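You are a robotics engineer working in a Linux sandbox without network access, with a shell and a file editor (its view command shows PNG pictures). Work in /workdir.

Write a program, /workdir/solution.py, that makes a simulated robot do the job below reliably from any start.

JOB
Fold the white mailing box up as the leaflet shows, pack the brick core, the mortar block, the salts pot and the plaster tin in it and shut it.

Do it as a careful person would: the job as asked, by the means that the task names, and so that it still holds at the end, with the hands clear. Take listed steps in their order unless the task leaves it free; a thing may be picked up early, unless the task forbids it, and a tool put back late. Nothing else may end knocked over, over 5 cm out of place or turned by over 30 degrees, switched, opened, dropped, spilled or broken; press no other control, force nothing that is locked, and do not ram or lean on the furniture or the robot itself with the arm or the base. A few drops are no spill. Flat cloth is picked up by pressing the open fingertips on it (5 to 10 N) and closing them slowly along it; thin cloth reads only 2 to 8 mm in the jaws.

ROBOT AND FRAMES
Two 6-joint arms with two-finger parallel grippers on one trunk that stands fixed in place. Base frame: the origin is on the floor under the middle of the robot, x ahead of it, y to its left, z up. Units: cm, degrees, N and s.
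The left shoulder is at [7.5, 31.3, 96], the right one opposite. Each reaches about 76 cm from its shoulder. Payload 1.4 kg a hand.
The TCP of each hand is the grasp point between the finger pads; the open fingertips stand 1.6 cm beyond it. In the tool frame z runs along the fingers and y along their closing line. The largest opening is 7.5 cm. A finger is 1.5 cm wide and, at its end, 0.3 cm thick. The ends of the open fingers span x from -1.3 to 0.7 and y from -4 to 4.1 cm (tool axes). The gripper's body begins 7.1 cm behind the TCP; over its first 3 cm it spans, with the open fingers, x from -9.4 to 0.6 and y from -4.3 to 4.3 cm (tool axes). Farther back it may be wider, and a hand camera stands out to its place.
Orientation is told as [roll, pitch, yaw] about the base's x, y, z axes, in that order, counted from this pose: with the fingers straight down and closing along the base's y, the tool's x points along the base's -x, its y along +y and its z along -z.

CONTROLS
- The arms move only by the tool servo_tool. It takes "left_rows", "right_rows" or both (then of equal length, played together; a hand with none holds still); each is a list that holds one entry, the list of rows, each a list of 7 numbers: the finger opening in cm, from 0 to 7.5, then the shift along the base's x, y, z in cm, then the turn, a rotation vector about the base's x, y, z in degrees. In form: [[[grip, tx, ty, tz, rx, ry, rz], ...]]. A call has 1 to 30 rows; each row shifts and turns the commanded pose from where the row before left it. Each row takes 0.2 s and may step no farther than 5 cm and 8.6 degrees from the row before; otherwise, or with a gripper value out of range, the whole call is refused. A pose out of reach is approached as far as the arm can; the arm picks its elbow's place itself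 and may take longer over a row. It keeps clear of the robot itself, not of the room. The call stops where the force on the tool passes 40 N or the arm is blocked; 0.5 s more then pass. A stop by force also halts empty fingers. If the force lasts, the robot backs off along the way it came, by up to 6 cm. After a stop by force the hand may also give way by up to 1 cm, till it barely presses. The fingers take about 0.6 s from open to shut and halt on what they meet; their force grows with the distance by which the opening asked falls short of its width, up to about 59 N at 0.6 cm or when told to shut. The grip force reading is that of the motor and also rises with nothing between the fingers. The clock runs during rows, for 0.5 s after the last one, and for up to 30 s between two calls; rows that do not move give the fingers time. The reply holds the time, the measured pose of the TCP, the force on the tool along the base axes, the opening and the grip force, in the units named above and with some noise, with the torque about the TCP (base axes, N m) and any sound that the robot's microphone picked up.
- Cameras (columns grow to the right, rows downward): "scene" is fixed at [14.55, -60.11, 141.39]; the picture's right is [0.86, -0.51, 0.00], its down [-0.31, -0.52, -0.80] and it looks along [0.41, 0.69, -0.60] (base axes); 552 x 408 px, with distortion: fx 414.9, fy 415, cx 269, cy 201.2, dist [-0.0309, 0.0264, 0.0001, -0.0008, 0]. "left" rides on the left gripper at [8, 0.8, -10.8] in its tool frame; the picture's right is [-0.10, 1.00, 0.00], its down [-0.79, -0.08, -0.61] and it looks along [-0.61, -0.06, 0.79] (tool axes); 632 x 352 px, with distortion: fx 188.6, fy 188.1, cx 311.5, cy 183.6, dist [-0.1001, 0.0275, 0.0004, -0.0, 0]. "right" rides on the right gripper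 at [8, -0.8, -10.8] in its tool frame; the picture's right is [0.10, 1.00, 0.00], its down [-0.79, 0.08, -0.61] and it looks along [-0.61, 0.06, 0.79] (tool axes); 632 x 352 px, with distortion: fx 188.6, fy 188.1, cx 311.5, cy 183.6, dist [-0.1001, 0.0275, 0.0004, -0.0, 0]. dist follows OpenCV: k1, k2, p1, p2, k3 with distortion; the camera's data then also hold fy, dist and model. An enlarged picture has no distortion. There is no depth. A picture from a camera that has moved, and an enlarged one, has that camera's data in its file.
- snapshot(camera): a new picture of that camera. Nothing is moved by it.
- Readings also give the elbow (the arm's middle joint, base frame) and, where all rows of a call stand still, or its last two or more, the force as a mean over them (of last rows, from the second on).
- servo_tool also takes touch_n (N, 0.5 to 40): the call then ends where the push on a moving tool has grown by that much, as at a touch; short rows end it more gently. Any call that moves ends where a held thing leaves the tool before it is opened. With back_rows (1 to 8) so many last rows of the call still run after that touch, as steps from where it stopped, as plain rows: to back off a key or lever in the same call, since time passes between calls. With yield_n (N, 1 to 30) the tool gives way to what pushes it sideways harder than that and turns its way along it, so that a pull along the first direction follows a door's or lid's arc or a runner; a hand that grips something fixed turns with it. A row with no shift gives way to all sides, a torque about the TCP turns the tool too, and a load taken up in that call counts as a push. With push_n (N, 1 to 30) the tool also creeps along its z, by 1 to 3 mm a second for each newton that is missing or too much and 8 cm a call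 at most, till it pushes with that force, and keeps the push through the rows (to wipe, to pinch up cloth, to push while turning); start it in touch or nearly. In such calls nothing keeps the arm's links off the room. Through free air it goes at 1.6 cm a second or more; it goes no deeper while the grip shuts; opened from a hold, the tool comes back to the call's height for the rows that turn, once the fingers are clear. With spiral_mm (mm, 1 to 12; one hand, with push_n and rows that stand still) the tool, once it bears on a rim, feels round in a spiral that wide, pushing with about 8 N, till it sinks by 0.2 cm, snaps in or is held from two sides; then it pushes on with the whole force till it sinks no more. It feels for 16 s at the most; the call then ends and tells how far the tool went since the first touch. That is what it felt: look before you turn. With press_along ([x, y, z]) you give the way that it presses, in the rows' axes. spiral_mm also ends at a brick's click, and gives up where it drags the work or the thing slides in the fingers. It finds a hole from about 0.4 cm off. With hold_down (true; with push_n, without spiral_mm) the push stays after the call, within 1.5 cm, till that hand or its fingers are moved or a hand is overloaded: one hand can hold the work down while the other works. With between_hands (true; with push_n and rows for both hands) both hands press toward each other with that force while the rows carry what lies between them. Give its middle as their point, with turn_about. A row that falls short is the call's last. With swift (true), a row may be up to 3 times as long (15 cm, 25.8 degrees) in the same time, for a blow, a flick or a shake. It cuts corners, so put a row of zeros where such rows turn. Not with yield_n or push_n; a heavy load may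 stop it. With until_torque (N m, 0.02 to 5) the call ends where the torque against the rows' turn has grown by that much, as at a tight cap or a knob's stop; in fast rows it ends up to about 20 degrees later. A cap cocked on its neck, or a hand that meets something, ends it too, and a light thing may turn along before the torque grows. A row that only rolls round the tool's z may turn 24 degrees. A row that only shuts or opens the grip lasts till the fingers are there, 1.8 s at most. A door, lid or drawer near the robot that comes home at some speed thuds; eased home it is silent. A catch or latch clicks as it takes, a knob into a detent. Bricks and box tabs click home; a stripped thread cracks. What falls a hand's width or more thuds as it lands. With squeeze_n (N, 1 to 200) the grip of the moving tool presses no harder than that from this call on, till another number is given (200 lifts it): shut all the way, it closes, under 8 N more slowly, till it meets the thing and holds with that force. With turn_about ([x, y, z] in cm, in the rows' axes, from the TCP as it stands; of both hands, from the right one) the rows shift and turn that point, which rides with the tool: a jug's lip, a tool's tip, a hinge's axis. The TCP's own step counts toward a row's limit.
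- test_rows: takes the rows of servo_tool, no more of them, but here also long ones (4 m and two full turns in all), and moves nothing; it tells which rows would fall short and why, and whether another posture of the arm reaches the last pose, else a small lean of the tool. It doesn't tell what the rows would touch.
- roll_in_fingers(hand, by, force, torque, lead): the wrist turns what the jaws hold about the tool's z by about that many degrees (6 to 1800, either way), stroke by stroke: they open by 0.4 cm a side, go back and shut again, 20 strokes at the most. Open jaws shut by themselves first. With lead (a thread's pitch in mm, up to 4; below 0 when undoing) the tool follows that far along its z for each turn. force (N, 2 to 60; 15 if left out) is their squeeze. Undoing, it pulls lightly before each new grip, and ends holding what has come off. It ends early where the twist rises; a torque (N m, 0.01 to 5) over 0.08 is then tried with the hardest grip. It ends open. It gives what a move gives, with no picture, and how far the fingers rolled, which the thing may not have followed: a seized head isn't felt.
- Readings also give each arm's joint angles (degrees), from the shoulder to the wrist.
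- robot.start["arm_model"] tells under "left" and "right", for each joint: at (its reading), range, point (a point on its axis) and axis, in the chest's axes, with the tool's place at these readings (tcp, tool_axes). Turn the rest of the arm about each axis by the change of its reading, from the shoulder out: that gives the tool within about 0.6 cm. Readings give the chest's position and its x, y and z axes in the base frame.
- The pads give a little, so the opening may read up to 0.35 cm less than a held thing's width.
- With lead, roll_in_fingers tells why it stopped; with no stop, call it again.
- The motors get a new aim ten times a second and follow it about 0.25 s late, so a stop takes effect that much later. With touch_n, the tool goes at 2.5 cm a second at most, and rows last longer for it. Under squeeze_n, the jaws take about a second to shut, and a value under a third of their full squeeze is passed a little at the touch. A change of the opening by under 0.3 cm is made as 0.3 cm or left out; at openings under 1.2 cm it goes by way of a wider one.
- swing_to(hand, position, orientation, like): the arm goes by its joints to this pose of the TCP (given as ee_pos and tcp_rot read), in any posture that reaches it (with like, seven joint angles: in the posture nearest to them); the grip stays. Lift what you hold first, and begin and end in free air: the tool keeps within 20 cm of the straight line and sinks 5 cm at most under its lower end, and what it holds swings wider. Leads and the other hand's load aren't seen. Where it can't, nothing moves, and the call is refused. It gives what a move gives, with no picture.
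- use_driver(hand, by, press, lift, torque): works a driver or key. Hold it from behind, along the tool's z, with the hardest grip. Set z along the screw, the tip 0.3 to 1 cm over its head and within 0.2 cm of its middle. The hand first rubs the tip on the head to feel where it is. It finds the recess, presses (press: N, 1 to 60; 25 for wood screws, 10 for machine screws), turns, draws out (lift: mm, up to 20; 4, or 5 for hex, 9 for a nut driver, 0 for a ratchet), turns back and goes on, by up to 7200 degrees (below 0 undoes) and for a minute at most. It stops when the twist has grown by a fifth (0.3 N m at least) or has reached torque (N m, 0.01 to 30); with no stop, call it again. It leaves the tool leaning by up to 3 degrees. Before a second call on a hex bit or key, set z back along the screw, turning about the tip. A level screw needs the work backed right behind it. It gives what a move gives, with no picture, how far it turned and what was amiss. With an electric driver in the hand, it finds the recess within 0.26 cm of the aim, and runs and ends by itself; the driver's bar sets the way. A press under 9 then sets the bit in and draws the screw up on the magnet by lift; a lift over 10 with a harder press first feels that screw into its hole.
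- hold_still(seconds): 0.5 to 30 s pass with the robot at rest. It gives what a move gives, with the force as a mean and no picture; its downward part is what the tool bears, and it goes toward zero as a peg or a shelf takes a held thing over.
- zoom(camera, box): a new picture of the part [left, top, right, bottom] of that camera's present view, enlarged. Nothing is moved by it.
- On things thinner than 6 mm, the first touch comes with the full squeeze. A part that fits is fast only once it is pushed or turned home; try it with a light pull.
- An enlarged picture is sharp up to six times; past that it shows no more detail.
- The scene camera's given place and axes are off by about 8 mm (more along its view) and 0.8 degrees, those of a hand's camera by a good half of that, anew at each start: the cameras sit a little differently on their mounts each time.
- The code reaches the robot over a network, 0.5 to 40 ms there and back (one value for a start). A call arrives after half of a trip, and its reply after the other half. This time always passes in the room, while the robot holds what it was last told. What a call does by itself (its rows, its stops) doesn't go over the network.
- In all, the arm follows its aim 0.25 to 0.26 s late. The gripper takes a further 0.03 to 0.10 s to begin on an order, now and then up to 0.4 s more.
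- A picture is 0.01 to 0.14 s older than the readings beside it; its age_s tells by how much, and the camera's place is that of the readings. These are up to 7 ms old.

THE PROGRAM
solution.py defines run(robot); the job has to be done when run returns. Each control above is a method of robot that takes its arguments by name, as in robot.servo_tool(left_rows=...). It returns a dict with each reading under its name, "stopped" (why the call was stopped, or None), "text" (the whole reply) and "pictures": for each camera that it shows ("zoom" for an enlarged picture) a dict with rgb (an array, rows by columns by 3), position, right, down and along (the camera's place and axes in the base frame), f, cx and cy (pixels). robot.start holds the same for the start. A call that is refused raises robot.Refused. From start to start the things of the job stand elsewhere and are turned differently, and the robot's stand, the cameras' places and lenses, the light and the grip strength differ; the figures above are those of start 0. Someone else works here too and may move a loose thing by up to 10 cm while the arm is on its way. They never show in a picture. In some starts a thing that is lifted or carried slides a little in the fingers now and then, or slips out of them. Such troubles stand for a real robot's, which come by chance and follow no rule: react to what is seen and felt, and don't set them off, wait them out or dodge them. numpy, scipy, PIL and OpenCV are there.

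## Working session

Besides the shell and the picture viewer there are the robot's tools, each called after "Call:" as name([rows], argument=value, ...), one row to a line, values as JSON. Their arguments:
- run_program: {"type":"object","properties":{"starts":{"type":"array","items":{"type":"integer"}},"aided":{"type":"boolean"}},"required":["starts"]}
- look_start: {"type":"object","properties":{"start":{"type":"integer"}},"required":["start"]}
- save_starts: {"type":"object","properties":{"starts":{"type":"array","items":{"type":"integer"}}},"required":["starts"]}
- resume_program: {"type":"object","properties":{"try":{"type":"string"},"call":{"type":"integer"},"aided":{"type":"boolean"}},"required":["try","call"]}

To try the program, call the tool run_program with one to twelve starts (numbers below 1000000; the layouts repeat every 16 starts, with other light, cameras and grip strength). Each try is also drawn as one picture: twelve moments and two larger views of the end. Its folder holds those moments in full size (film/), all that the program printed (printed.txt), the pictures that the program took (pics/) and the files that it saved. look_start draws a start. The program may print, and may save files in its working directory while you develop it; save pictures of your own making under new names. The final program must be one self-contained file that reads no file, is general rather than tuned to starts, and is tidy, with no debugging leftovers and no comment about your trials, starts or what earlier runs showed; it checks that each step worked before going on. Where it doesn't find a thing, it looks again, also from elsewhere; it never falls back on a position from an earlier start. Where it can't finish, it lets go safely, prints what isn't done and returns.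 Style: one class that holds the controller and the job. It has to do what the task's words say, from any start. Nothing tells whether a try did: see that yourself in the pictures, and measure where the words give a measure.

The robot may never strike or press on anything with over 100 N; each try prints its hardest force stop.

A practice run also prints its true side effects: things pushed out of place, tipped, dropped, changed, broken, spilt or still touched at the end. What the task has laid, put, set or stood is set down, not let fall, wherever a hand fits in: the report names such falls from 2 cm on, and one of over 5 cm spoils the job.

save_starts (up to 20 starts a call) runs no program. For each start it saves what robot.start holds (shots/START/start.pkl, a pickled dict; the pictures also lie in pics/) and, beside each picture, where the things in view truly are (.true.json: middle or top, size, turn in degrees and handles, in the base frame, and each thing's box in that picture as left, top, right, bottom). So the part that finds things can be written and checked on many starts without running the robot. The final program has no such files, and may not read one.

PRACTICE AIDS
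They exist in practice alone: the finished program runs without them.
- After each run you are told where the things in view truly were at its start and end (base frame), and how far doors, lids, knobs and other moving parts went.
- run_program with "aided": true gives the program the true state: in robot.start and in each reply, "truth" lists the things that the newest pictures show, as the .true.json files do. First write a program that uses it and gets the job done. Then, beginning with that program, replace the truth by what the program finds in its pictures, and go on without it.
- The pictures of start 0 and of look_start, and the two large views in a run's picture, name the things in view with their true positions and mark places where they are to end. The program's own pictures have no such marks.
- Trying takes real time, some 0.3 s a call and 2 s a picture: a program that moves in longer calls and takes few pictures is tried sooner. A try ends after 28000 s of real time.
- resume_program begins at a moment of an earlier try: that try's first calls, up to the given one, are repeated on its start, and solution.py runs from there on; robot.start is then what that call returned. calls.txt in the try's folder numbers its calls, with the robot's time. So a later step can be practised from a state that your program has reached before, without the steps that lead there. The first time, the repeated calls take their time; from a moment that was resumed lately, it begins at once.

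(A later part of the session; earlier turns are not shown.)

Call:
run_program(starts=[111,112,113,114,115,117,118,121,122,124,125,126], aided=true)

```text
start 111: the program ran to its end; ended at 1313 s after 729 calls; force stops 0; side effects: none; picture: runs/074_start111/film.png
truly, at the start (base frame, cm): white mailing box middle [43.5, -9.1, 74.1], turned 31.0 degrees; brick core middle [47.5, 28.5, 75.4], turned 34.0 degrees; white mailing box inside top [43.4, -9.0, 74.3], turned 31.0 degrees; mortar block middle [30.1, 30.8, 75.4], turned 28.0 degrees; salts pot middle [37.7, -31.9, 75.5], turned 67.0 degrees; plaster tin middle [51.7, -36.9, 75.3], turned 79.0 degrees; white mailing box left side middle [32.4, -15.7, 74.1], turned to 0.0 degrees (shut 90.0, open 0.0); white mailing box left lid wing middle [22.8, 2.6, 74.1], turned to 0.0 degrees (shut 90.0, open 0.0); white mailing box lid middle [33.1, 8.3, 74.1], turned to -0.0 degrees (shut 90.0, open 0.0); white mailing box left front ear middle [37.7, -24.5, 74.1], turned to -0.0 degrees (shut 90.0, open 0.0); white mailing box lid flap middle [28.2, 16.4, 74.1], turned to 0.0 degrees (shut 90.0, open 0.0); white mailing box back wall middle [38.1, -0.2, 74.1], turned to -0.0 degrees (shut 90.0, open 0.0); white mailing box left back ear middle [27.2, -6.9, 74.1], turned to 0.0 degrees (shut 90.0, open 0.0); white mailing box front wall middle [48.8, -18.1, 74.1], turned to -0.0 degrees (shut 90.0, open 0.0); white mailing box wall top middle [50.4, -20.7, 74.1], turned to -0.0 degrees (shut 90.0, open 0.0); white mailing box inner wall middle [52.0, -23.3, 74.1], turned to -0.0 degrees (shut 90.0, open 0.0)
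truly, at the end (base frame, cm): white mailing box middle [51.4, -11.9, 74.1], turned 18.0 degrees
truly, parts that move: white mailing box left side turns from 90 (shut) to 0 (open) degrees: 0 at the start, 0 to 159 on the way, 90.2 at the end; white mailing box left lid wing turns from 90 (shut) to 0 (open) degrees: 0 at the start, 0 to 152.8 on the way, 91.2 at the end; white mailing box lid turns from 90 (shut) to 0 (open) degrees: -0 at the start, -1.5 to 94.8 on the way, 94.8 at the end; white mailing box left front ear turns from 90 (shut) to 0 (open) degrees: -0 at the start, -71.3 to 148.9 on the way, 89.6 at the end; white mailing box lid flap turns from 90 (shut) to 0 (open) degrees: 0 at the start, -18.4 to 116.4 on the way, 85 at the end; white mailing box back wall turns from 90 (shut) to 0 (open) degrees: -0 at the start, -2.8 to 90.5 on the way, 87.9 at the end; white mailing box left back ear turns from 90 (shut) to 0 (open) degrees: 0 at the start, -72.1 to 148.9 on the way, 89.5 at the end; white mailing box front wall turns from 90 (shut) to 0 (open) degrees: -0 at the start, -0.7 to 90.5 on the way, 89.5 at the end

start 112: the program ran to its end; ended at 1433 s after 785 calls; force stops 0; side effects: none; picture: runs/074_start112/film.png
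truly, at the start (base frame, cm): white mailing box middle [47.0, 8.0, 74.1], turned 15.0 degrees; brick core middle [72.1, 39.1, 75.4], turned 20.0 degrees; white mailing box inside top [46.9, 8.2, 74.3], turned 15.0 degrees; mortar block middle [63.8, 52.3, 75.4], turned -166.0 degrees; salts pot middle [64.5, -23.9, 75.5], turned 43.0 degrees; plaster tin middle [45.7, -28.1, 75.3], turned 17.0 degrees; white mailing box lid flap middle [39.2, 36.8, 74.1], turned to 0.0 degrees (shut 90.0, open 0.0); white mailing box lid middle [41.7, 27.7, 74.1], turned to 0.0 degrees (shut 90.0, open 0.0); white mailing box left lid wing middle [30.2, 24.9, 74.1], turned to 0.0 degrees (shut 90.0, open 0.0); white mailing box right lid wing middle [53.0, 31.1, 74.1], turned to 0.0 degrees (shut 90.0, open 0.0)
truly, at the end (base frame, cm): white mailing box middle [52.4, -7.3, 74.1], turned 15.0 degrees
truly, parts that move: white mailing box lid flap turns from 90 (shut) to 0 (open) degrees: 0 at the start, -17.7 to 112.3 on the way, 85 at the end; white mailing box lid turns from 90 (shut) to 0 (open) degrees: 0 at the start, -0.6 to 94.8 on the way, 94.8 at the end; white mailing box left lid wing turns from 90 (shut) to 0 (open) degrees: 0 at the start, 0 to 158.6 on the way, 94.1 at the end; white mailing box right lid wing turns from 90 (shut) to 0 (open) degrees: 0 at the start, 0 to 156.6 on the way, 92.5 at the end; white mailing box left back ear turns from 90 (shut) to 0 (open) degrees: 0 at the start, -72.1 to 149.4 on the way, 89.5 at the end; white mailing box back wall turns from 90 (shut) to 0 (open) degrees: -0 at the start, -2.9 to 90.5 on the way, 87.9 at the end; white mailing box right back ear turns from 90 (shut) to 0 (open) degrees: 0 at the start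, -77.2 to 137.2 on the way, 89.5 at the end; white mailing box left side turns from 90 (shut) to 0 (open) degrees: 0 at the start, 0 to 159 on the way, 91.2 at the end

start 113: the program ran to its end; ended at 1420 s after 781 calls; force stops 0; side effects: none; picture: runs/074_start113/film.png
truly, at the start (base frame, cm): white mailing box middle [43.1, -2.1, 74.1], turned 24.0 degrees; brick core middle [45.5, 30.0, 75.4], turned -48.0 degrees; white mailing box inside top [43.0, -1.9, 74.3], turned 24.0 degrees; mortar block middle [50.8, 41.9, 75.4], turned 145.0 degrees; salts pot middle [40.0, -48.0, 75.5], turned 76.0 degrees; plaster tin middle [30.7, -33.3, 75.3], turned 85.0 degrees; white mailing box lid middle [34.9, 16.5, 74.1], turned to -0.0 degrees (shut 90.0, open 0.0); white mailing box left lid wing middle [24.0, 12.0, 74.1], turned to 0.0 degrees (shut 90.0, open 0.0); white mailing box back wall middle [38.9, 7.4, 74.1], turned to -0.0 degrees (shut 90.0, open 0.0); white mailing box left back ear middle [27.2, 2.1, 74.1], turned to 0.0 degrees (shut 90.0, open 0.0); white mailing box lid flap middle [31.1, 25.1, 74.1], turned to 0.0 degrees (shut 90.0, open 0.0); white mailing box right lid wing middle [45.6, 21.6, 74.1], turned to 0.0 degrees (shut 90.0, open 0.0); white mailing box left front ear middle [35.4, -16.7, 74.1], turned to -0.0 degrees (shut 90.0, open 0.0); white mailing box left side middle [31.3, -7.3, 74.1], turned to 0.0 degrees (shut 90.0, open 0.0); white mailing box right back ear middle [50.8, 12.5, 74.1], turned to 0.0 degrees (shut 90.0, open 0.0); white mailing box front wall middle [47.3, -11.6, 74.1], turned to -0.0 degrees (shut 90.0, open 0.0)
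truly, at the end (base frame, cm): white mailing box middle [50.5, -12.2, 74.1], turned 8.0 degrees
truly, parts that move: white mailing box lid turns from 90 (shut) to 0 (open) degrees: -0 at the start, -1.2 to 94.8 on the way, 94.8 at the end; white mailing box left lid wing turns from 90 (shut) to 0 (open) degrees: 0 at the start, 0 to 158.1 on the way, 92.7 at the end; white mailing box back wall turns from 90 (shut) to 0 (open) degrees: -0 at the start, -1.5 to 90.5 on the way, 87.9 at the end; white mailing box left back ear turns from 90 (shut) to 0 (open) degrees: 0 at the start, -52.6 to 148.8 on the way, 89.5 at the end; white mailing box lid flap turns from 90 (shut) to 0 (open) degrees: 0 at the start, -17.5 to 118.6 on the way, 85 at the end; white mailing box right lid wing turns from 90 (shut) to 0 (open) degrees: 0 at the start, 0 to 157.4 on the way, 93.1 at the end; white mailing box left front ear turns from 90 (shut) to 0 (open) degrees: -0 at the start, -52.6 to 148.7 on the way, 89.6 at the end; white mailing box left side turns from 90 (shut) to 0 (open) degrees: 0 at the start, 0 to 153 on the way, 89.9 at the end

start 114: the program ran to its end; ended at 1402 s after 788 calls; force stops 0; side effects: none; picture: runs/074_start114/film.png
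truly, at the start (base frame, cm): white mailing box middle [35.6, -2.5, 74.1], turned 28.0 degrees; brick core middle [35.5, 33.4, 75.4], turned 151.0 degrees; white mailing box inside top [35.5, -2.4, 74.3], turned 28.0 degrees; mortar block middle [44.8, 26.2, 75.4], turned -169.0 degrees; salts pot middle [28.4, -32.4, 75.5], turned 156.0 degrees; plaster tin middle [46.7, -45.4, 75.3], turned 50.0 degrees; white mailing box back wall middle [30.6, 6.6, 74.1], turned to -0.0 degrees (shut 90.0, open 0.0); white mailing box lid middle [25.9, 15.3, 74.1], turned to -0.0 degrees (shut 90.0, open 0.0); white mailing box left back ear middle [19.4, 0.3, 74.1], turned to 0.0 degrees (shut 90.0, open 0.0); white mailing box left lid wing middle [15.4, 10.0, 74.1], turned to 0.0 degrees (shut 90.0, open 0.0); white mailing box left front ear middle [29.1, -17.7, 74.1], turned to -0.0 degrees (shut 90.0, open 0.0); white mailing box left side middle [24.2, -8.7, 74.1], turned to 0.0 degrees (shut 90.0, open 0.0); white mailing box right back ear middle [42.1, 12.6, 74.1], turned to 0.0 degrees (shut 90.0, open 0.0); white mailing box right lid wing middle [36.1, 21.2, 74.1], turned to 0.0 degrees (shut 90.0, open 0.0); white mailing box lid flap middle [21.4, 23.7, 74.1], turned to 0.0 degrees (shut 90.0, open 0.0); white mailing box front wall middle [40.5, -11.7, 74.1], turned to -0.0 degrees (shut 90.0, open 0.0)
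truly, at the end (base frame, cm): white mailing box middle [47.6, -15.7, 74.1], turned 9.0 degrees; white mailing box inside top [47.5, -15.5, 74.3], turned 9.0 degrees
truly, parts that move: white mailing box back wall turns from 90 (shut) to 0 (open) degrees: -0 at the start, -2.8 to 90.5 on the way, 87.9 at the end; white mailing box lid turns from 90 (shut) to 0 (open) degrees: -0 at the start, -1.8 to 94.4 on the way, 94.4 at the end; white mailing box left back ear turns from 90 (shut) to 0 (open) degrees: 0 at the start, -63 to 148.5 on the way, 89.6 at the end; white mailing box left lid wing turns from 90 (shut) to 0 (open) degrees: 0 at the start, 0 to 154.1 on the way, 91.6 at the end; white mailing box left front ear turns from 90 (shut) to 0 (open) degrees: -0 at the start, -59.1 to 148.6 on the way, 89.6 at the end; white mailing box left side turns from 90 (shut) to 0 (open) degrees: 0 at the start, 0 to 156.1 on the way, 89.7 at the end; white mailing box right back ear turns from 90 (shut) to 0 (open) degrees: 0 at the start, -76.3 to 141.4 on the way, 89.5 at the end; white mailing box right lid wing turns from 90 (shut) to 0 (open) degrees: 0 at the start, 0 to 158 on the way, 93.6 at the end

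start 115: the program ran to its end; ended at 1459 s after 872 calls; force stops 0; side effects: none; picture: runs/074_start115/film.png
truly, at the start (base frame, cm): white mailing box middle [50.1, 3.3, 74.1], turned -29.0 degrees; brick core middle [59.4, 38.1, 75.4], turned -84.0 degrees; white mailing box inside top [50.2, 3.5, 74.3], turned -29.0 degrees; mortar block middle [35.7, 22.5, 75.4], turned 105.0 degrees; salts pot middle [38.7, -24.9, 75.5], turned -95.0 degrees; plaster tin middle [62.0, -42.4, 75.3], turned -1.0 degrees; white mailing box left side middle [38.9, 9.7, 74.1], turned to 0.0 degrees (shut 90.0, open 0.0); white mailing box left back ear middle [43.9, 18.6, 74.1], turned to 0.0 degrees (shut 90.0, open 0.0); white mailing box left front ear middle [33.9, 0.8, 74.1], turned to -0.0 degrees (shut 90.0, open 0.0); white mailing box left lid wing middle [50.0, 27.1, 74.1], turned to 0.0 degrees (shut 90.0, open 0.0); white mailing box back wall middle [55.3, 12.4, 74.1], turned to -0.0 degrees (shut 90.0, open 0.0); white mailing box front wall middle [45.0, -5.7, 74.1], turned to -0.0 degrees (shut 90.0, open 0.0); white mailing box wall top middle [43.5, -8.4, 74.1], turned to -0.0 degrees (shut 90.0, open 0.0); white mailing box inner wall middle [42.0, -11.1, 74.1], turned to -0.0 degrees (shut 90.0, open 0.0); white mailing box lid middle [60.1, 21.0, 74.1], turned to 0.0 degrees (shut 90.0, open 0.0); white mailing box right side middle [61.4, -3.0, 74.1], turned to 0.0 degrees (shut 90.0, open 0.0)
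truly, at the end (base frame, cm): white mailing box middle [40.2, 4.5, 74.2], turned -58.0 degrees; brick core middle [59.4, 38.1, 75.4], turned -84.0 degrees; white mailing box inside top [40.4, 4.6, 74.3], turned -58.0 degrees; mortar block middle [40.2, 30.3, 75.4], turned 106.0 degrees; salts pot middle [38.7, -24.9, 75.5], turned -95.0 degrees; plaster tin middle [62.0, -42.4, 75.3], turned -1.0 degrees; white mailing box inner wall middle [31.5, -0.9, 81.8], turned to 3.5 degrees (shut 90.0, open 0.0); white mailing box wall top middle [30.9, -1.3, 78.9], turned to 47.7 degrees (shut 90.0, open 0.0); white mailing box left front ear middle [30.1, 6.7, 76.9], turned to 87.7 degrees (shut 90.0, open 0.0); white mailing box left side middle [34.8, 13.1, 76.9], turned to 89.6 degrees (shut 90.0, open 0.0); white mailing box front wall middle [32.3, -0.4, 76.3], turned to 52.3 degrees (shut 90.0, open 0.0); white mailing box right front ear middle [38.4, -6.5, 77.8], turned to 88.8 degrees (shut 90.0, open 0.0); white mailing box left back ear middle [42.6, 14.6, 76.9], turned to 88.4 degrees (shut 90.0, open 0.0); white mailing box right side middle [46.1, -4.9, 76.7], turned to 68.2 degrees (shut 90.0, open 0.0); white mailing box right back ear middle [51.5, 1.6, 77.8], turned to 75.9 degrees (shut 90.0, open 0.0); white mailing box back wall middle [49.0, 10.1, 74.2], turned to 0.0 degrees (shut 90.0, open 0.0)
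truly, parts that move: white mailing box left side turns from 90 (shut) to 0 (open) degrees: 0 at the start, 0 to 153 on the way, 89.6 at the end; white mailing box left back ear turns from 90 (shut) to 0 (open) degrees: 0 at the start, -51.9 to 148.8 on the way, 88.4 at the end; white mailing box left front ear turns from 90 (shut) to 0 (open) degrees: -0 at the start, -52 to 147 on the way, 87.7 at the end; white mailing box left lid wing turns from 90 (shut) to 0 (open) degrees: 0 at the start, 0 to 0.1 on the way, 0.1 at the end; white mailing box back wall turns from 90 (shut) to 0 (open) degrees: -0 at the start, -2.2 to 1.9 on the way, 0 at the end; white mailing box front wall turns from 90 (shut) to 0 (open) degrees: -0 at the start, -0 to 91.4 on the way, 52.3 at the end; white mailing box wall top turns from 90 (shut) to 0 (open) degrees: -0 at the start, -0 to 82.3 on the way, 47.7 at the end; white mailing box inner wall turns from 90 (shut) to 0 (open) degrees: -0 at the start, -0.3 to 14.4 on the way, 3.5 at the end

start 117: the program ran to its end; ended at 1433 s after 801 calls; force stops 0; side effects: none; picture: runs/074_start117/film.png
truly, at the start (base frame, cm): white mailing box middle [52.8, 8.8, 74.1], turned 19.0 degrees; brick core middle [49.1, 48.3, 75.4], turned 93.0 degrees; white mailing box inside top [52.8, 9.0, 74.3], turned 19.0 degrees; mortar block middle [69.9, 46.1, 75.4], turned 148.0 degrees; salts pot middle [68.3, -27.4, 75.5], turned -77.0 degrees; plaster tin middle [52.6, -27.5, 75.3], turned 103.0 degrees; white mailing box left lid wing middle [34.9, 24.5, 74.1], turned to 0.0 degrees (shut 90.0, open 0.0); white mailing box left back ear middle [37.3, 14.3, 74.1], turned to 0.0 degrees (shut 90.0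, open 0.0); white mailing box left front ear middle [44.0, -5.1, 74.1], turned to -0.0 degrees (shut 90.0, open 0.0); white mailing box lid middle [46.1, 28.0, 74.1], turned to 0.0 degrees (shut 90.0, open 0.0); white mailing box left side middle [40.6, 4.6, 74.1], turned to 0.0 degrees (shut 90.0, open 0.0); white mailing box lid flap middle [43.0, 37.0, 74.1], turned to 0.0 degrees (shut 90.0, open 0.0); white mailing box back wall middle [49.4, 18.7, 74.1], turned to -0.0 degrees (shut 90.0, open 0.0); white mailing box front wall middle [56.2, -1.0, 74.1], turned to -0.0 degrees (shut 90.0, open 0.0); white mailing box wall top middle [57.3, -3.9, 74.1], turned to -0.0 degrees (shut 90.0, open 0.0); white mailing box inner wall middle [58.3, -6.8, 74.1], turned to -0.0 degrees (shut 90.0, open 0.0)
truly, at the end (base frame, cm): white mailing box middle [50.9, -3.5, 74.1], turned 20.0 degrees; white mailing box left side middle [41.3, -6.9, 76.9], turned to 89.7 degrees (shut 90.0, open 0.0); white mailing box left lid wing middle [41.7, -6.2, 77.2], turned to 93.9 degrees (shut 90.0, open 0.0); white mailing box wall top middle [53.3, -10.4, 79.7], turned to 86.7 degrees (shut 90.0, open 0.0); white mailing box front wall middle [53.4, -10.7, 76.9], turned to 89.5 degrees (shut 90.0, open 0.0); white mailing box inner wall middle [53.2, -10.0, 77.0], turned to 92.6 degrees (shut 90.0, open 0.0)
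truly, parts that move: white mailing box left lid wing turns from 90 (shut) to 0 (open) degrees: 0 at the start, 0 to 157.6 on the way, 93.9 at the end; white mailing box left back ear turns from 90 (shut) to 0 (open) degrees: 0 at the start, -27.9 to 149.1 on the way, 89.5 at the end; white mailing box left front ear turns from 90 (shut) to 0 (open) degrees: -0 at the start, -27.9 to 148.5 on the way, 89.6 at the end; white mailing box lid turns from 90 (shut) to 0 (open) degrees: 0 at the start, -0.5 to 94.8 on the way, 94.8 at the end; white mailing box left side turns from 90 (shut) to 0 (open) degrees: 0 at the start, 0 to 146.5 on the way, 89.7 at the end; white mailing box lid flap turns from 90 (shut) to 0 (open) degrees: 0 at the start, -15.1 to 122.7 on the way, 85 at the end; white mailing box back wall turns from 90 (shut) to 0 (open) degrees: -0 at the start, -3.3 to 90.5 on the way, 87.9 at the end; white mailing box front wall turns from 90 (shut) to 0 (open) degrees: -0 at the start, -2 to 90.5 on the way, 89.5 at the end

start 118: the program ran to its end; ended at 1308 s after 719 calls; force stops 0; side effects: none; picture: runs/074_start118/film.png
truly, at the start (base frame, cm): white mailing box middle [51.1, 3.8, 74.1], turned 26.0 degrees; brick core middle [31.9, 38.6, 75.4], turned -84.0 degrees; white mailing box inside top [51.0, 3.9, 74.3], turned 26.0 degrees; mortar block middle [52.0, 43.1, 75.4], turned 3.0 degrees; salts pot middle [41.3, -32.2, 75.5], turned 2.0 degrees; plaster tin middle [66.3, -30.6, 75.3], turned -144.0 degrees; white mailing box left side middle [39.5, -1.9, 74.1], turned to 0.0 degrees (shut 90.0, open 0.0); white mailing box left front ear middle [44.1, -11.1, 74.1], turned to -0.0 degrees (shut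 90.0, open 0.0); white mailing box left lid wing middle [31.4, 17.1, 74.1], turned to 0.0 degrees (shut 90.0, open 0.0); white mailing box left back ear middle [35.0, 7.3, 74.1], turned to 0.0 degrees (shut 90.0, open 0.0); white mailing box lid middle [42.1, 22.0, 74.1], turned to 0.0 degrees (shut 90.0, open 0.0); white mailing box lid flap middle [37.9, 30.5, 74.1], turned to 0.0 degrees (shut 90.0, open 0.0); white mailing box back wall middle [46.5, 13.1, 74.1], turned to -0.0 degrees (shut 90.0, open 0.0); white mailing box front wall middle [55.7, -5.6, 74.1], turned to -0.0 degrees (shut 90.0, open 0.0); white mailing box wall top middle [57.1, -8.4, 74.1], turned to -0.0 degrees (shut 90.0, open 0.0); white mailing box inner wall middle [58.4, -11.1, 74.1], turned to -0.0 degrees (shut 90.0, open 0.0)
truly, at the end (base frame, cm): white mailing box middle [49.4, -11.5, 74.1], turned 20.0 degrees
truly, parts that move: white mailing box left side turns from 90 (shut) to 0 (open) degrees: 0 at the start, 0 to 159.2 on the way, 90.1 at the end; white mailing box left front ear turns from 90 (shut) to 0 (open) degrees: -0 at the start, -72.7 to 149 on the way, 89.6 at the end; white mailing box left lid wing turns from 90 (shut) to 0 (open) degrees: 0 at the start, 0 to 158.5 on the way, 93.8 at the end; white mailing box left back ear turns from 90 (shut) to 0 (open) degrees: 0 at the start, -72.7 to 148.6 on the way, 89.5 at the end; white mailing box lid turns from 90 (shut) to 0 (open) degrees: 0 at the start, -0.6 to 94.8 on the way, 94.8 at the end; white mailing box lid flap turns from 90 (shut) to 0 (open) degrees: 0 at the start, -17.5 to 115.9 on the way, 85 at the end; white mailing box back wall turns from 90 (shut) to 0 (open) degrees: -0 at the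 start, -2.6 to 90.5 on the way, 87.9 at the end; white mailing box front wall turns from 90 (shut) to 0 (open) degrees: -0 at the start, -0.9 to 90.5 on the way, 89.5 at the end

start 121: the program ran to its end; ended at 1252 s after 698 calls; force stops 1, the hardest at 40 N; side effects: none; picture: runs/074_start121/film.png
truly, at the start (base frame, cm): white mailing box middle [34.8, -6.1, 74.1], turned 35.0 degrees; brick core middle [30.9, 33.1, 75.4], turned 28.0 degrees; white mailing box inside top [34.7, -6.0, 74.3], turned 35.0 degrees; mortar block middle [54.2, 32.6, 75.4], turned -105.0 degrees; salts pot middle [44.9, -38.0, 75.5], turned 83.0 degrees; plaster tin middle [28.2, -36.4, 75.3], turned 119.0 degrees; white mailing box right lid wing middle [32.6, 17.6, 74.1], turned to 0.0 degrees (shut 90.0, open 0.0); white mailing box lid middle [23.2, 10.5, 74.1], turned to -0.0 degrees (shut 90.0, open 0.0); white mailing box right back ear middle [39.5, 9.7, 74.1], turned to 0.0 degrees (shut 90.0, open 0.0); white mailing box back wall middle [28.8, 2.4, 74.1], turned to -0.0 degrees (shut 90.0, open 0.0); white mailing box lid flap middle [17.8, 18.3, 74.1], turned to 0.0 degrees (shut 90.0, open 0.0); white mailing box right side middle [45.4, 1.3, 74.1], turned to -0.0 degrees (shut 90.0, open 0.0); white mailing box left front ear middle [30.1, -21.9, 74.1], turned to -0.0 degrees (shut 90.0, open 0.0); white mailing box left side middle [24.2, -13.5, 74.1], turned to 0.0 degrees (shut 90.0, open 0.0); white mailing box left lid wing middle [13.3, 4.1, 74.1], turned to 0.0 degrees (shut 90.0, open 0.0); white mailing box left back ear middle [18.3, -5.1, 74.1], turned to 0.0 degrees (shut 90.0, open 0.0)
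truly, at the end (base frame, cm): white mailing box middle [49.2, -12.7, 74.1], turned 11.0 degrees; white mailing box left front ear middle [43.5, -21.2, 76.9], turned to 89.6 degrees (shut 90.0, open 0.0); white mailing box left side middle [39.2, -14.6, 76.9], turned to 89.7 degrees (shut 90.0, open 0.0); white mailing box left lid wing middle [39.7, -14.0, 77.2], turned to 93.2 degrees (shut 90.0, open 0.0); white mailing box wall top middle [50.6, -19.9, 79.7], turned to 90.5 degrees (shut 90.0, open 0.0); white mailing box front wall middle [50.6, -20.3, 76.9], turned to 89.5 degrees (shut 90.0, open 0.0); white mailing box inner wall middle [50.5, -19.6, 76.9], turned to 88.8 degrees (shut 90.0, open 0.0); white mailing box lid flap middle [50.4, -19.1, 76.7], turned to 85.0 degrees (shut 90.0, open 0.0); white mailing box lid middle [49.1, -12.0, 79.3], turned to 94.8 degrees (shut 90.0, open 0.0); white mailing box left back ear middle [40.8, -6.8, 76.9], turned to 89.5 degrees (shut 90.0, open 0.0); white mailing box right front ear middle [57.7, -18.6, 76.9], turned to 89.6 degrees (shut 90.0, open 0.0)
truly, parts that move: white mailing box right lid wing turns from 90 (shut) to 0 (open) degrees: 0 at the start, 0 to 153.4 on the way, 90.8 at the end; white mailing box lid turns from 90 (shut) to 0 (open) degrees: -0 at the start, -0.7 to 94.8 on the way, 94.8 at the end; white mailing box right back ear turns from 90 (shut) to 0 (open) degrees: 0 at the start, -39.8 to 148.8 on the way, 89.5 at the end; white mailing box back wall turns from 90 (shut) to 0 (open) degrees: -0 at the start, -2.7 to 90.5 on the way, 87.9 at the end; white mailing box lid flap turns from 90 (shut) to 0 (open) degrees: 0 at the start, -14.6 to 121 on the way, 85 at the end;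 white mailing box right side turns from 90 (shut) to 0 (open) degrees: -0 at the start, -0 to 149.7 on the way, 90 at the end; white mailing box left front ear turns from 90 (shut) to 0 (open) degrees: -0 at the start, -69.7 to 148.5 on the way, 89.6 at the end; white mailing box left side turns from 90 (shut) to 0 (open) degrees: 0 at the start, 0 to 158.7 on the way, 89.7 at the end

start 122: the program ran to its end; ended at 1682 s after 918 calls; force stops 0; side effects: none; picture: runs/074_start122/film.png
truly, at the start (base frame, cm): white mailing box middle [47.0, 10.7, 74.1], turned 148.0 degrees; brick core middle [31.4, 35.0, 75.4], turned -139.0 degrees; white mailing box inside top [47.0, 10.5, 74.3], turned 148.0 degrees; mortar block middle [43.9, 46.7, 75.4], turned -43.0 degrees; salts pot middle [47.5, -22.6, 75.5], turned -111.0 degrees; plaster tin middle [31.1, -33.2, 75.3], turned 142.0 degrees; white mailing box right side middle [36.1, 17.5, 74.1], turned to 0.0 degrees (shut 90.0, open 0.0); white mailing box right front ear middle [41.5, 26.2, 74.1], turned to -0.0 degrees (shut 90.0, open 0.0); white mailing box right back ear middle [30.7, 8.8, 74.1], turned to 0.0 degrees (shut 90.0, open 0.0); white mailing box front wall middle [52.6, 19.5, 74.1], turned to -0.0 degrees (shut 90.0, open 0.0); white mailing box wall top middle [54.2, 22.1, 74.1], turned to -0.0 degrees (shut 90.0, open 0.0); white mailing box inner wall middle [55.8, 24.7, 74.1], turned to -0.0 degrees (shut 90.0, open 0.0); white mailing box back wall middle [41.5, 1.8, 74.1], turned to -0.0 degrees (shut 90.0, open 0.0); white mailing box right lid wing middle [26.1, -0.6, 74.1], turned to 0.0 degrees (shut 90.0, open 0.0); white mailing box lid middle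 [36.3, -6.6, 74.1], turned to 0.0 degrees (shut 90.0, open 0.0); white mailing box lid flap middle [31.3, -14.6, 74.1], turned to -0.0 degrees (shut 90.0, open 0.0)
truly, at the end (base frame, cm): white mailing box middle [40.9, 11.6, 74.1], turned 162.0 degrees; white mailing box inside top [40.9, 11.4, 74.3], turned 162.0 degrees
truly, parts that move: white mailing box right side turns from 90 (shut) to 0 (open) degrees: 0 at the start, 0 to 158.6 on the way, 90.6 at the end; white mailing box right front ear turns from 90 (shut) to 0 (open) degrees: -0 at the start, -70.8 to 148.5 on the way, 89.6 at the end; white mailing box right back ear turns from 90 (shut) to 0 (open) degrees: 0 at the start, -70.7 to 148.7 on the way, 89.5 at the end; white mailing box front wall turns from 90 (shut) to 0 (open) degrees: -0 at the start, -1.5 to 90.5 on the way, 89.5 at the end; white mailing box wall top turns from 90 (shut) to 0 (open) degrees: -0 at the start, -0.2 to 98.4 on the way, 82.9 at the end; white mailing box inner wall turns from 90 (shut) to 0 (open) degrees: -0 at the start, -0 to 111.2 on the way, 96.3 at the end; white mailing box back wall turns from 90 (shut) to 0 (open) degrees: -0 at the start, -18.6 to 90.5 on the way, 87.9 at the end; white mailing box right lid wing turns from 90 (shut) to 0 (open) degrees: 0 at the start, 0 to 158 on the way, 94.3 at the end

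start 124: the program ran to its end; ended at 1342 s after 756 calls; force stops 0; side effects: none; picture: runs/074_start124/film.png
truly, at the start (base frame, cm): white mailing box middle [44.7, -0.7, 74.1], turned 23.0 degrees; brick core middle [41.2, 47.7, 75.4], turned -167.0 degrees; white mailing box inside top [44.7, -0.5, 74.3], turned 23.0 degrees; mortar block middle [61.8, 45.7, 75.4], turned 29.0 degrees; salts pot middle [58.8, -26.3, 75.5], turned 160.0 degrees; plaster tin middle [33.2, -27.1, 75.3], turned -158.0 degrees; white mailing box left lid wing middle [25.9, 13.8, 74.1], turned to 0.0 degrees (shut 90.0, open 0.0); white mailing box lid middle [36.9, 18.1, 74.1], turned to 0.0 degrees (shut 90.0, open 0.0); white mailing box left back ear middle [28.9, 3.8, 74.1], turned to 0.0 degrees (shut 90.0, open 0.0); white mailing box back wall middle [40.7, 9.0, 74.1], turned to -0.0 degrees (shut 90.0, open 0.0); white mailing box lid flap middle [33.2, 26.8, 74.1], turned to 0.0 degrees (shut 90.0, open 0.0); white mailing box right lid wing middle [47.6, 23.0, 74.1], turned to 0.0 degrees (shut 90.0, open 0.0); white mailing box left side middle [32.8, -5.7, 74.1], turned to 0.0 degrees (shut 90.0, open 0.0); white mailing box right back ear middle [52.7, 13.8, 74.1], turned to 0.0 degrees (shut 90.0, open 0.0); white mailing box right side middle [56.7, 4.3, 74.1], turned to 0.0 degrees (shut 90.0, open 0.0); white mailing box left front ear middle [36.8, -15.1, 74.1], turned to -0.0 degrees (shut 90.0, open 0.0)
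truly, at the end (base frame, cm): white mailing box middle [49.7, -9.9, 74.1], turned 11.0 degrees; white mailing box left front ear middle [44.0, -18.5, 76.9], turned to 89.6 degrees (shut 90.0, open 0.0); white mailing box left side middle [39.7, -11.8, 76.9], turned to 90.2 degrees (shut 90.0, open 0.0); white mailing box left lid wing middle [40.2, -11.2, 77.2], turned to 93.4 degrees (shut 90.0, open 0.0); white mailing box wall top middle [51.0, -17.2, 79.7], turned to 85.0 degrees (shut 90.0, open 0.0); white mailing box front wall middle [51.1, -17.5, 76.9], turned to 89.5 degrees (shut 90.0, open 0.0); white mailing box inner wall middle [51.0, -16.8, 77.0], turned to 94.2 degrees (shut 90.0, open 0.0); white mailing box lid flap middle [50.9, -16.3, 76.7], turned to 85.0 degrees (shut 90.0, open 0.0); white mailing box lid middle [49.6, -9.2, 79.3], turned to 94.8 degrees (shut 90.0, open 0.0); white mailing box left back ear middle [41.3, -4.0, 76.9], turned to 89.5 degrees (shut 90.0, open 0.0)
truly, parts that move: white mailing box left lid wing turns from 90 (shut) to 0 (open) degrees: 0 at the start, 0 to 157.5 on the way, 93.4 at the end; white mailing box lid turns from 90 (shut) to 0 (open) degrees: 0 at the start, -0.7 to 94.8 on the way, 94.8 at the end; white mailing box left back ear turns from 90 (shut) to 0 (open) degrees: 0 at the start, -51.8 to 148.5 on the way, 89.5 at the end; white mailing box back wall turns from 90 (shut) to 0 (open) degrees: -0 at the start, -2.4 to 90.5 on the way, 87.9 at the end; white mailing box lid flap turns from 90 (shut) to 0 (open) degrees: 0 at the start, -17.4 to 114.2 on the way, 85 at the end; white mailing box right lid wing turns from 90 (shut) to 0 (open) degrees: 0 at the start, 0 to 156.4 on the way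, 92.8 at the end; white mailing box left side turns from 90 (shut) to 0 (open) degrees: 0 at the start, 0 to 152.9 on the way, 90.2 at the end; white mailing box right back ear turns from 90 (shut) to 0 (open) degrees: 0 at the start, -77.5 to 143.5 on the way, 89.5 at the end

start 125: the program ran to its end; ended at 1843 s after 991 calls; force stops 0; side effects: none; picture: runs/074_start125/film.png
truly, at the start (base frame, cm): white mailing box middle [39.9, 9.0, 74.1], turned -14.0 degrees; brick core middle [25.4, 35.9, 75.4], turned -158.0 degrees; white mailing box inside top [40.0, 9.2, 74.3], turned -14.0 degrees; mortar block middle [45.1, 43.5, 75.4], turned -88.0 degrees; salts pot middle [50.9, -18.3, 75.5], turned -113.0 degrees; plaster tin middle [32.3, -19.5, 75.3], turned 115.0 degrees; white mailing box left front ear middle [24.9, 2.3, 74.2], turned to 0.0 degrees (shut 90.0, open 0.0); white mailing box inner wall middle [35.8, -7.0, 74.2], turned to -0.0 degrees (shut 90.0, open 0.0); white mailing box wall top middle [36.6, -4.1, 74.2], turned to -0.0 degrees (shut 90.0, open 0.0); white mailing box front wall middle [37.3, -1.1, 74.2], turned to 0.0 degrees (shut 90.0, open 0.0); white mailing box left back ear middle [30.0, 22.2, 74.1], turned to 0.0 degrees (shut 90.0, open 0.0); white mailing box back wall middle [42.5, 19.1, 74.1], turned to -0.0 degrees (shut 90.0, open 0.0); white mailing box left lid wing middle [33.6, 32.0, 74.1], turned to 0.0 degrees (shut 90.0, open 0.0); white mailing box left side middle [27.4, 12.2, 74.1], turned to 0.0 degrees (shut 90.0, open 0.0); white mailing box lid middle [45.0, 28.7, 74.1], turned to 0.0 degrees (shut 90.0, open 0.0); white mailing box right front ear middle [49.9,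 -4.1, 74.1], turned to -0.0 degrees (shut 90.0, open 0.0)
truly, at the end (base frame, cm): white mailing box middle [49.6, -6.8, 74.1], turned 10.0 degrees; white mailing box wall top middle [50.8, -14.0, 79.7], turned to 85.0 degrees (shut 90.0, open 0.0); white mailing box left side middle [39.6, -8.5, 76.9], turned to 90.4 degrees (shut 90.0, open 0.0); white mailing box left lid wing middle [40.1, -8.0, 77.2], turned to 93.6 degrees (shut 90.0, open 0.0); white mailing box front wall middle [50.9, -14.4, 76.9], turned to 89.5 degrees (shut 90.0, open 0.0); white mailing box inner wall middle [50.8, -13.7, 77.0], turned to 94.3 degrees (shut 90.0, open 0.0); white mailing box lid flap middle [50.7, -13.2, 76.7], turned to 85.0 degrees (shut 90.0, open 0.0); white mailing box lid middle [49.5, -6.1, 79.3], turned to 94.8 degrees (shut 90.0, open 0.0)
truly, parts that move: white mailing box left front ear turns from 90 (shut) to 0 (open) degrees: 0 at the start, -59.3 to 148.2 on the way, 89.6 at the end; white mailing box inner wall turns from 90 (shut) to 0 (open) degrees: -0 at the start, -0 to 111.2 on the way, 94.3 at the end; white mailing box wall top turns from 90 (shut) to 0 (open) degrees: -0 at the start, -0.3 to 98.1 on the way, 85 at the end; white mailing box front wall turns from 90 (shut) to 0 (open) degrees: 0 at the start, -1 to 90.5 on the way, 89.5 at the end; white mailing box left back ear turns from 90 (shut) to 0 (open) degrees: 0 at the start, -59.2 to 148.5 on the way, 89.5 at the end; white mailing box back wall turns from 90 (shut) to 0 (open) degrees: -0 at the start, -2.3 to 90.5 on the way, 87.9 at the end; white mailing box left lid wing turns from 90 (shut) to 0 (open) degrees: 0 at the start, 0 to 158.3 on the way, 93.6 at the end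; white mailing box left side turns from 90 (shut) to 0 (open) degrees: 0 at the start, 0 to 155 on the way, 90.4 at the end

start 126: the program ran to its end; ended at 1587 s after 876 calls; force stops 1, the hardest at 40 N; side effects: none; picture: runs/074_start126/film.png
truly, at the start (base frame, cm): white mailing box middle [49.7, -4.2, 74.1], turned 22.0 degrees; brick core middle [44.8, 38.7, 75.4], turned 161.0 degrees; white mailing box inside top [49.6, -4.1, 74.3], turned 22.0 degrees; mortar block middle [35.7, 45.1, 75.4], turned 121.0 degrees; salts pot middle [47.5, -33.6, 75.5], turned -178.0 degrees; plaster tin middle [57.2, -36.7, 75.3], turned 135.0 degrees; white mailing box left lid wing middle [31.0, 10.5, 74.1], turned to 0.0 degrees (shut 90.0, open 0.0); white mailing box left side middle [37.7, -9.1, 74.1], turned to 0.0 degrees (shut 90.0, open 0.0); white mailing box lid middle [42.0, 14.6, 74.1], turned to 0.0 degrees (shut 90.0, open 0.0); white mailing box left back ear middle [33.9, 0.4, 74.1], turned to 0.0 degrees (shut 90.0, open 0.0); white mailing box left front ear middle [41.6, -18.6, 74.1], turned to -0.0 degrees (shut 90.0, open 0.0); white mailing box lid flap middle [38.5, 23.4, 74.1], turned to 0.0 degrees (shut 90.0, open 0.0); white mailing box back wall middle [45.8, 5.4, 74.1], turned to -0.0 degrees (shut 90.0, open 0.0); white mailing box front wall middle [53.6, -13.9, 74.1], turned to -0.0 degrees (shut 90.0, open 0.0); white mailing box right lid wing middle [52.8, 19.4, 74.1], turned to 0.0 degrees (shut 90.0, open 0.0); white mailing box wall top middle [54.8, -16.7, 74.1], turned to -0.0 degrees (shut 90.0, open 0.0)
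truly, at the end (base frame, cm): white mailing box middle [49.1, -8.9, 74.1], turned 14.0 degrees
truly, parts that move: white mailing box left lid wing turns from 90 (shut) to 0 (open) degrees: 0 at the start, 0 to 158.2 on the way, 93.3 at the end; white mailing box left side turns from 90 (shut) to 0 (open) degrees: 0 at the start, 0 to 158.9 on the way, 89.7 at the end; white mailing box lid turns from 90 (shut) to 0 (open) degrees: 0 at the start, -2.5 to 94.8 on the way, 94.8 at the end; white mailing box left back ear turns from 90 (shut) to 0 (open) degrees: 0 at the start, -71.7 to 148.5 on the way, 89.5 at the end; white mailing box left front ear turns from 90 (shut) to 0 (open) degrees: -0 at the start, -71.7 to 149.1 on the way, 89.6 at the end; white mailing box lid flap turns from 90 (shut) to 0 (open) degrees: 0 at the start, -18.2 to 112.4 on the way, 85 at the end; white mailing box back wall turns from 90 (shut) to 0 (open) degrees: -0 at the start, -3.4 to 90.5 on the way, 87.9 at the end; white mailing box front wall turns from 90 (shut) to 0 (open) degrees: -0 at the start, -1.6 to 90.5 on the way, 89.5 at the end
```

```bash
cd /workdir
for d in runs/074_*; do echo "# $d $(cat $d/printed.txt | head -3)"; grep "AGAIN\|setback\|stopped\|WRONG\|POOR\|LEFT\|Trace\|HARNESS\|YAW" $d/log.txt | cut -c1-130 | head -24; done
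```

```text
# runs/074_start111 
 c111 seen 108-10 all 427-37 s-=96 fe-=-39 be-=-25 WRONG be-=-25/-40 
 c511 seen 58-5 all 456-126 w-=94 WRONG flap=27/-8 
 c535 seen 20-9 all 558-42 flap=11 WRONG flap=11/-8 
== 13 fold_flap flap AGAIN2 call 535 t=1001 cpu=225
 c718 seen 0-3 all 362-27 lid=93 flap=86 w+=96 WRONG be-=83/90 
 c723 seen 2-1 all 425-18 lid=94 flap=86 w+=96 WRONG be-=83/90 
 c728 seen 2-2 all 491-53 lid=94 flap=86 w+=96 WRONG be-=83/90 
LEFT 0 back=88 front=90 inner=94 be-=90 fe-=90 w-=91 s-=90 lid=95 flap=85 be+=90 fe+=90 w+=93 s+=90 top=86 at=51.4,-11.9,18/0
# runs/074_start112 
== 2 raise_side side- AGAIN2 call 93 t=154 cpu=13
 c124 seen 123-15 all 494-25 s-=96 fe-=-39 be-=-25 WRONG be-=-25/-40 
   ## c485 stopped stopped in row 7 (right hand): the held thing left the tool; the commanded pose is now the measured one
   ## c486 stopped stopped in row 2 (right hand): the held thing left the tool; the commanded pose is now the measured one
   ## c487 stopped stopped in row 2 (right hand): the held thing left the tool; the commanded pose is now the measured one
 c573 seen 11-8 all 544-117 w+=94 WRONG flap=-0/-7 
 c621 seen 38-1 all 595-103 w-=96 WRONG flap=-0/-7 
 c780 seen 88-2 all 541-26 lid=95 flap=86 w+=94 WRONG be+=83/90 
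LEFT 0 back=88 front=90 inner=92 be-=90 fe-=90 w-=94 s-=91 lid=95 flap=85 be+=90 fe+=90 w+=92 s+=89 top=87 at=52.4,-7.3,15/0
# runs/074_start113 
 c160 seen 107-19 all 413-39 s+=97 fe+=-43 be+=-25 WRONG be+=-25/-43 
== 4 fold_ear front ear+ AGAIN2 call 209 t=374 cpu=71
 c474 POOR FIT 243-150
 c491 seen 2-2 all 335-164 w+=46 WRONG w+=46/91 
== 12 fold_wing wing+ AGAIN2 call 496 t=919 cpu=162
 c523 seen 10-6 all 423-106 w+=92 WRONG flap=1/-7 
 c546 seen 592-102 all 592-102 WRONG flap=3/-7 
 c572 seen 2-3 all 438-147 w-=46 WRONG w-=46/95 
 c577 seen 26-2 all 553-53 w-=98 WRONG flap=-1/-7 
 c716 setback the card didn't move as it should
== 20 shut lid AGAIN2 call 719 t=1334 cpu=282
 c724 POOR FIT 254-171
 c776 seen 38-0 all 418-114 lid=96 flap=86 w+=94 WRONG be-=83/90 
LEFT 0 back=88 front=90 inner=94 be-=90 fe-=90 w-=93 s-=90 lid=95 flap=85 be+=90 fe+=90 w+=93 s+=91 top=85 at=50.5,-12.2,8/0
# runs/074_start114 
== 3 raise_side side- AGAIN2 call 122 t=201 cpu=17
== 4 raise_side side- AGAIN3 call 146 t=235 cpu=20
== 5 raise_side side- AGAIN4 call 168 t=269 cpu=24
 c228 seen 89-2 all 396-11 s-=95 fe-=-32 be-=-26 WRONG be-=-26/-35 
== 14 fold_wing wing+ AGAIN2 call 546 t=973 cpu=188
 c578 seen 43-13 all 448-42 w+=95 WRONG flap=0/-7 
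LEFT 0 back=88 front=90 inner=93 be-=90 fe-=90 w-=92 s-=90 lid=94 flap=85 be+=90 fe+=90 w+=94 s+=90 top=86 at=47.6,-15.7,9/0
# runs/074_start115 
== 2 raise_side side- AGAIN2 call 76 t=146 cpu=24
== 4 raise_side side+ AGAIN2 call 156 t=293 cpu=59
== 6 fold_ear front ear+ AGAIN2 call 247 t=458 cpu=89
== 11 square_side side+ AGAIN2 call 398 t=749 cpu=152
== 12 square_side side+ AGAIN3 call 416 t=770 cpu=155
== 13 square_side side+ AGAIN4 call 436 t=792 cpu=158
== 14 square_side side+ AGAIN5 call 456 t=818 cpu=160
 c593 setback the card didn't move as it should
 c597 seen 0-0 all 362-39 inner=1 WRONG front=52/43 WRONG top=2/28 WRONG fe+=89/70 
 c602 seen 3-0 all 439-42 inner=3 WRONG front=55/43 WRONG top=4/28 WRONG fe+=88/70 
 c607 seen 33-0 all 557-41 inner=15 WRONG fe+=88/70 
== 17 roll_front inner AGAIN2 call 607 t=1050 cpu=190
 c638 setback the card didn't move as it should
 c642 seen 0-0 all 426-38 inner=15 WRONG front=46/52 WRONG top=14/45 
 c647 seen 0-0 all 468-42 inner=15 WRONG front=46/52 WRONG top=14/45 
 c652 seen 27-6 all 510-63 inner=22 WRONG top=22/45 WRONG inner=22/3 
== 18 roll_front inner AGAIN3 call 652 t=1115 cpu=199
 c683 setback the card didn't move as it should
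 c687 seen 12-1 all 445-29 inner=21 WRONG top=26/47 WRONG inner=21/4 
 c692 seen 10-1 all 573-25 inner=22 WRONG top=27/47 WRONG inner=22/4 
 c697 seen 12-10 all 635-57 inner=22 WRONG top=27/47 WRONG inner=22/4 
 c702 seen 0-0 all 475-26 inner=22 WRONG top=27/47 WRONG inner=22/4 
== 19 roll_front inner AGAIN4 call 702 t=1191 cpu=213
 c731 setback the card didn't move as it should
# runs/074_start117 
 c188 seen 68-33 all 449-46 s+=84 fe+=-23 be+=-1 WRONG fe+=-23/-1 
== 3 raise_side side+ AGAIN2 call 188 t=305 cpu=46
 c552 POOR FIT 222-173
 c618 seen 2-2 all 502-230 w-=-0 WRONG w-=-0/94 
LEFT 0 back=88 front=90 inner=93 be-=90 fe-=90 w-=94 s-=90 lid=95 flap=85 be+=90 fe+=90 w+=90 s+=90 top=87 at=50.9,-3.5,20/0
# runs/074_start118 
 c112 seen 103-13 all 454-23 s-=96 fe-=-39 be-=-25 WRONG be-=-25/-41 
LEFT 0 back=88 front=90 inner=91 be-=90 fe-=90 w-=94 s-=90 lid=95 flap=85 be+=90 fe+=90 w+=93 s+=90 top=88 at=49.4,-11.5,20/0
# runs/074_start121 
   ## c39 stopped stopped in row 2 (right hand): the force on the tool passed its limit at 40 N (the readings are from after the s
 c44 setback stopped in row 2 (right hand): the force on the tool passed its limit at 40 N (the readings are from after the stop);
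== 2 raise_side side+ AGAIN2 call 47 t=81 cpu=13
 c182 seen 99-18 all 546-45 s-=96 fe-=-25 be-=-31 WRONG fe-=-25/-39 WRONG be-=-31/-40 
 c212 seen 30-6 all 442-45 fe+=88 WRONG be-=-33/-40 
== 6 fold_ear back ear+ AGAIN2 call 237 t=409 cpu=55
LEFT 0 back=88 front=90 inner=89 be-=90 fe-=90 w-=93 s-=90 lid=95 flap=85 be+=90 fe+=90 w+=91 s+=90 top=90 at=49.2,-12.7,11/0
# runs/074_start122 
== 2 raise_side side+ AGAIN2 call 78 t=150 cpu=26
 c139 seen 68-12 all 378-58 s+=95 fe+=-36 be+=-26 WRONG be+=-26/-40 
== 4 raise_side side- AGAIN2 call 159 t=283 cpu=44
 c181 seen 96-2 all 491-51 s-=1 fe-=0 be-=0 WRONG be+=-26/-40 
== 5 raise_side side- AGAIN3 call 181 t=324 cpu=48
 c203 seen 98-2 all 449-56 s-=-0 fe-=0 be-=1 WRONG be+=-27/-40 
== 6 raise_side side- AGAIN4 call 203 t=362 cpu=54
== 14 raise_back back AGAIN2 call 545 t=1003 cpu=201
 c633 seen 48-4 all 636-118 w+=52 WRONG w+=52/95 
== 16 fold_wing wing+ AGAIN2 call 633 t=1178 cpu=284
 c658 seen 1-0 all 519-88 w+=114 WRONG w+=114/94 WRONG flap=-8/-1 
 c690 seen 30-14 all 561-178 w-=91 WRONG flap=0/-9 
== 18 fold_wing wing- AGAIN2 call 690 t=1302 cpu=310
 c715 seen 29-14 all 510-103 w-=90 WRONG flap=0/-9 
 c765 setback the mortar block isn't there
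== 22 pack mortar block AGAIN2 call 768 t=1456 cpu=351
 c913 seen 99-4 all 511-54 lid=94 flap=86 w+=96 WRONG be-=82/90 
LEFT 0 back=88 front=90 inner=96 be-=90 fe-=90 w-=94 s-=90 lid=95 flap=85 be+=90 fe+=90 w+=94 s+=91 top=83 at=40.9,11.6,162/0
# runs/074_start124 
 c70 seen 19-6 all 218-9 s-=24 fe-=0 be-=0 WRONG s-=24/15 
== 3 raise_side side+ AGAIN2 call 155 t=248 cpu=34
   ## c453 stopped stopped in row 4 (right hand): the held thing left the tool; the commanded pose is now the measured one
   ## c457 stopped stopped in row 3 (right hand): the held thing left the tool; the commanded pose is now the measured one
 c504 POOR FIT 167-171
 c573 seen 2-0 all 388-57 w-=132 WRONG w-=132/94 
 c756 seen 41-6 all 434-98 lid=93 flap=86 w+=95 WRONG be-=83/90 
LEFT 0 back=88 front=90 inner=94 be-=90 fe-=90 w-=93 s-=90 lid=95 flap=85 be+=90 fe+=90 w+=93 s+=90 top=85 at=49.7,-9.9,11/0
# runs/074_start125 
== 2 raise_side side- AGAIN2 call 54 t=104 cpu=13
 c94 seen 60-8 all 258-25 s-=16 fe-=0 be-=-0 WRONG s-=16/6 
== 3 raise_side side- AGAIN3 call 127 t=250 cpu=49
 c187 seen 61-1 all 465-10 s-=92 fe-=-31 be-=-25 WRONG be-=-25/-32 
== 5 raise_side side+ AGAIN2 call 208 t=396 cpu=77
== 6 raise_side side+ AGAIN3 call 231 t=438 cpu=87
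== 7 raise_side side+ AGAIN4 call 251 t=470 cpu=91
== 8 raise_side side+ AGAIN5 call 276 t=516 cpu=101
== 9 raise_side side+ AGAIN6 call 333 t=613 cpu=115
 c403 seen 7-7 all 544-24 fe+=89 WRONG fe+=89/76 
== 11 fold_ear front ear+ AGAIN2 call 413 t=740 cpu=129
 c487 seen 7-8 all 527-28 be+=87 WRONG be+=87/77 
== 13 fold_ear back ear+ AGAIN2 call 492 t=899 cpu=172
 c775 seen 21-8 all 550-125 w+=94 WRONG flap=-2/-8 
LEFT 0 back=88 front=90 inner=94 be-=90 fe-=90 w-=94 s-=90 lid=95 flap=85 be+=90 fe+=90 w+=93 s+=90 top=85 at=49.6,-6.8,10/0
# runs/074_start126 
   ## c51 stopped stopped in row 7 (left hand): the force on the tool passed its limit at 40 N (the readings are from after the st
 c56 setback stopped in row 7 (left hand): the force on the tool passed its limit at 40 N (the readings are from after the stop); 
== 2 raise_side side- AGAIN2 call 64 t=110 cpu=15
== 3 raise_side side- AGAIN3 call 86 t=150 cpu=18
 c148 seen 58-2 all 417-12 s-=95 fe-=-41 be-=-25 WRONG be-=-25/-40 
== 5 raise_side side+ AGAIN2 call 172 t=304 cpu=41
== 6 raise_side side+ AGAIN3 call 196 t=350 cpu=51
== 7 raise_side side+ AGAIN4 call 219 t=394 cpu=61
== 8 raise_side side+ AGAIN5 call 243 t=435 cpu=70
   ## c523 stopped stopped in row 3 (right hand): the held thing left the tool; the commanded pose is now the measured one
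== 17 fold_wing wing+ AGAIN2 call 599 t=1111 cpu=225
 c624 seen 36-1 all 448-93 w+=90 WRONG flap=-0/-8 
 c643 seen 543-212 all 543-212 WRONG flap=-1/-8 
 c670 seen 24-3 all 540-112 w-=96 WRONG flap=7/-8 
 c733 setback the mortar block isn't in the fingers as it should be
== 22 pack mortar block AGAIN2 call 736 t=1385 cpu=315
 c751 setback the mortar block isn't there
== 23 pack mortar block AGAIN3 call 754 t=1413 cpu=321
LEFT 0 back=88 front=90 inner=95 be-=90 fe-=90 w-=93 s-=90 lid=95 flap=85 be+=90 fe+=90 w+=94 s+=90 top=84 at=49.1,-8.9,14/0
```

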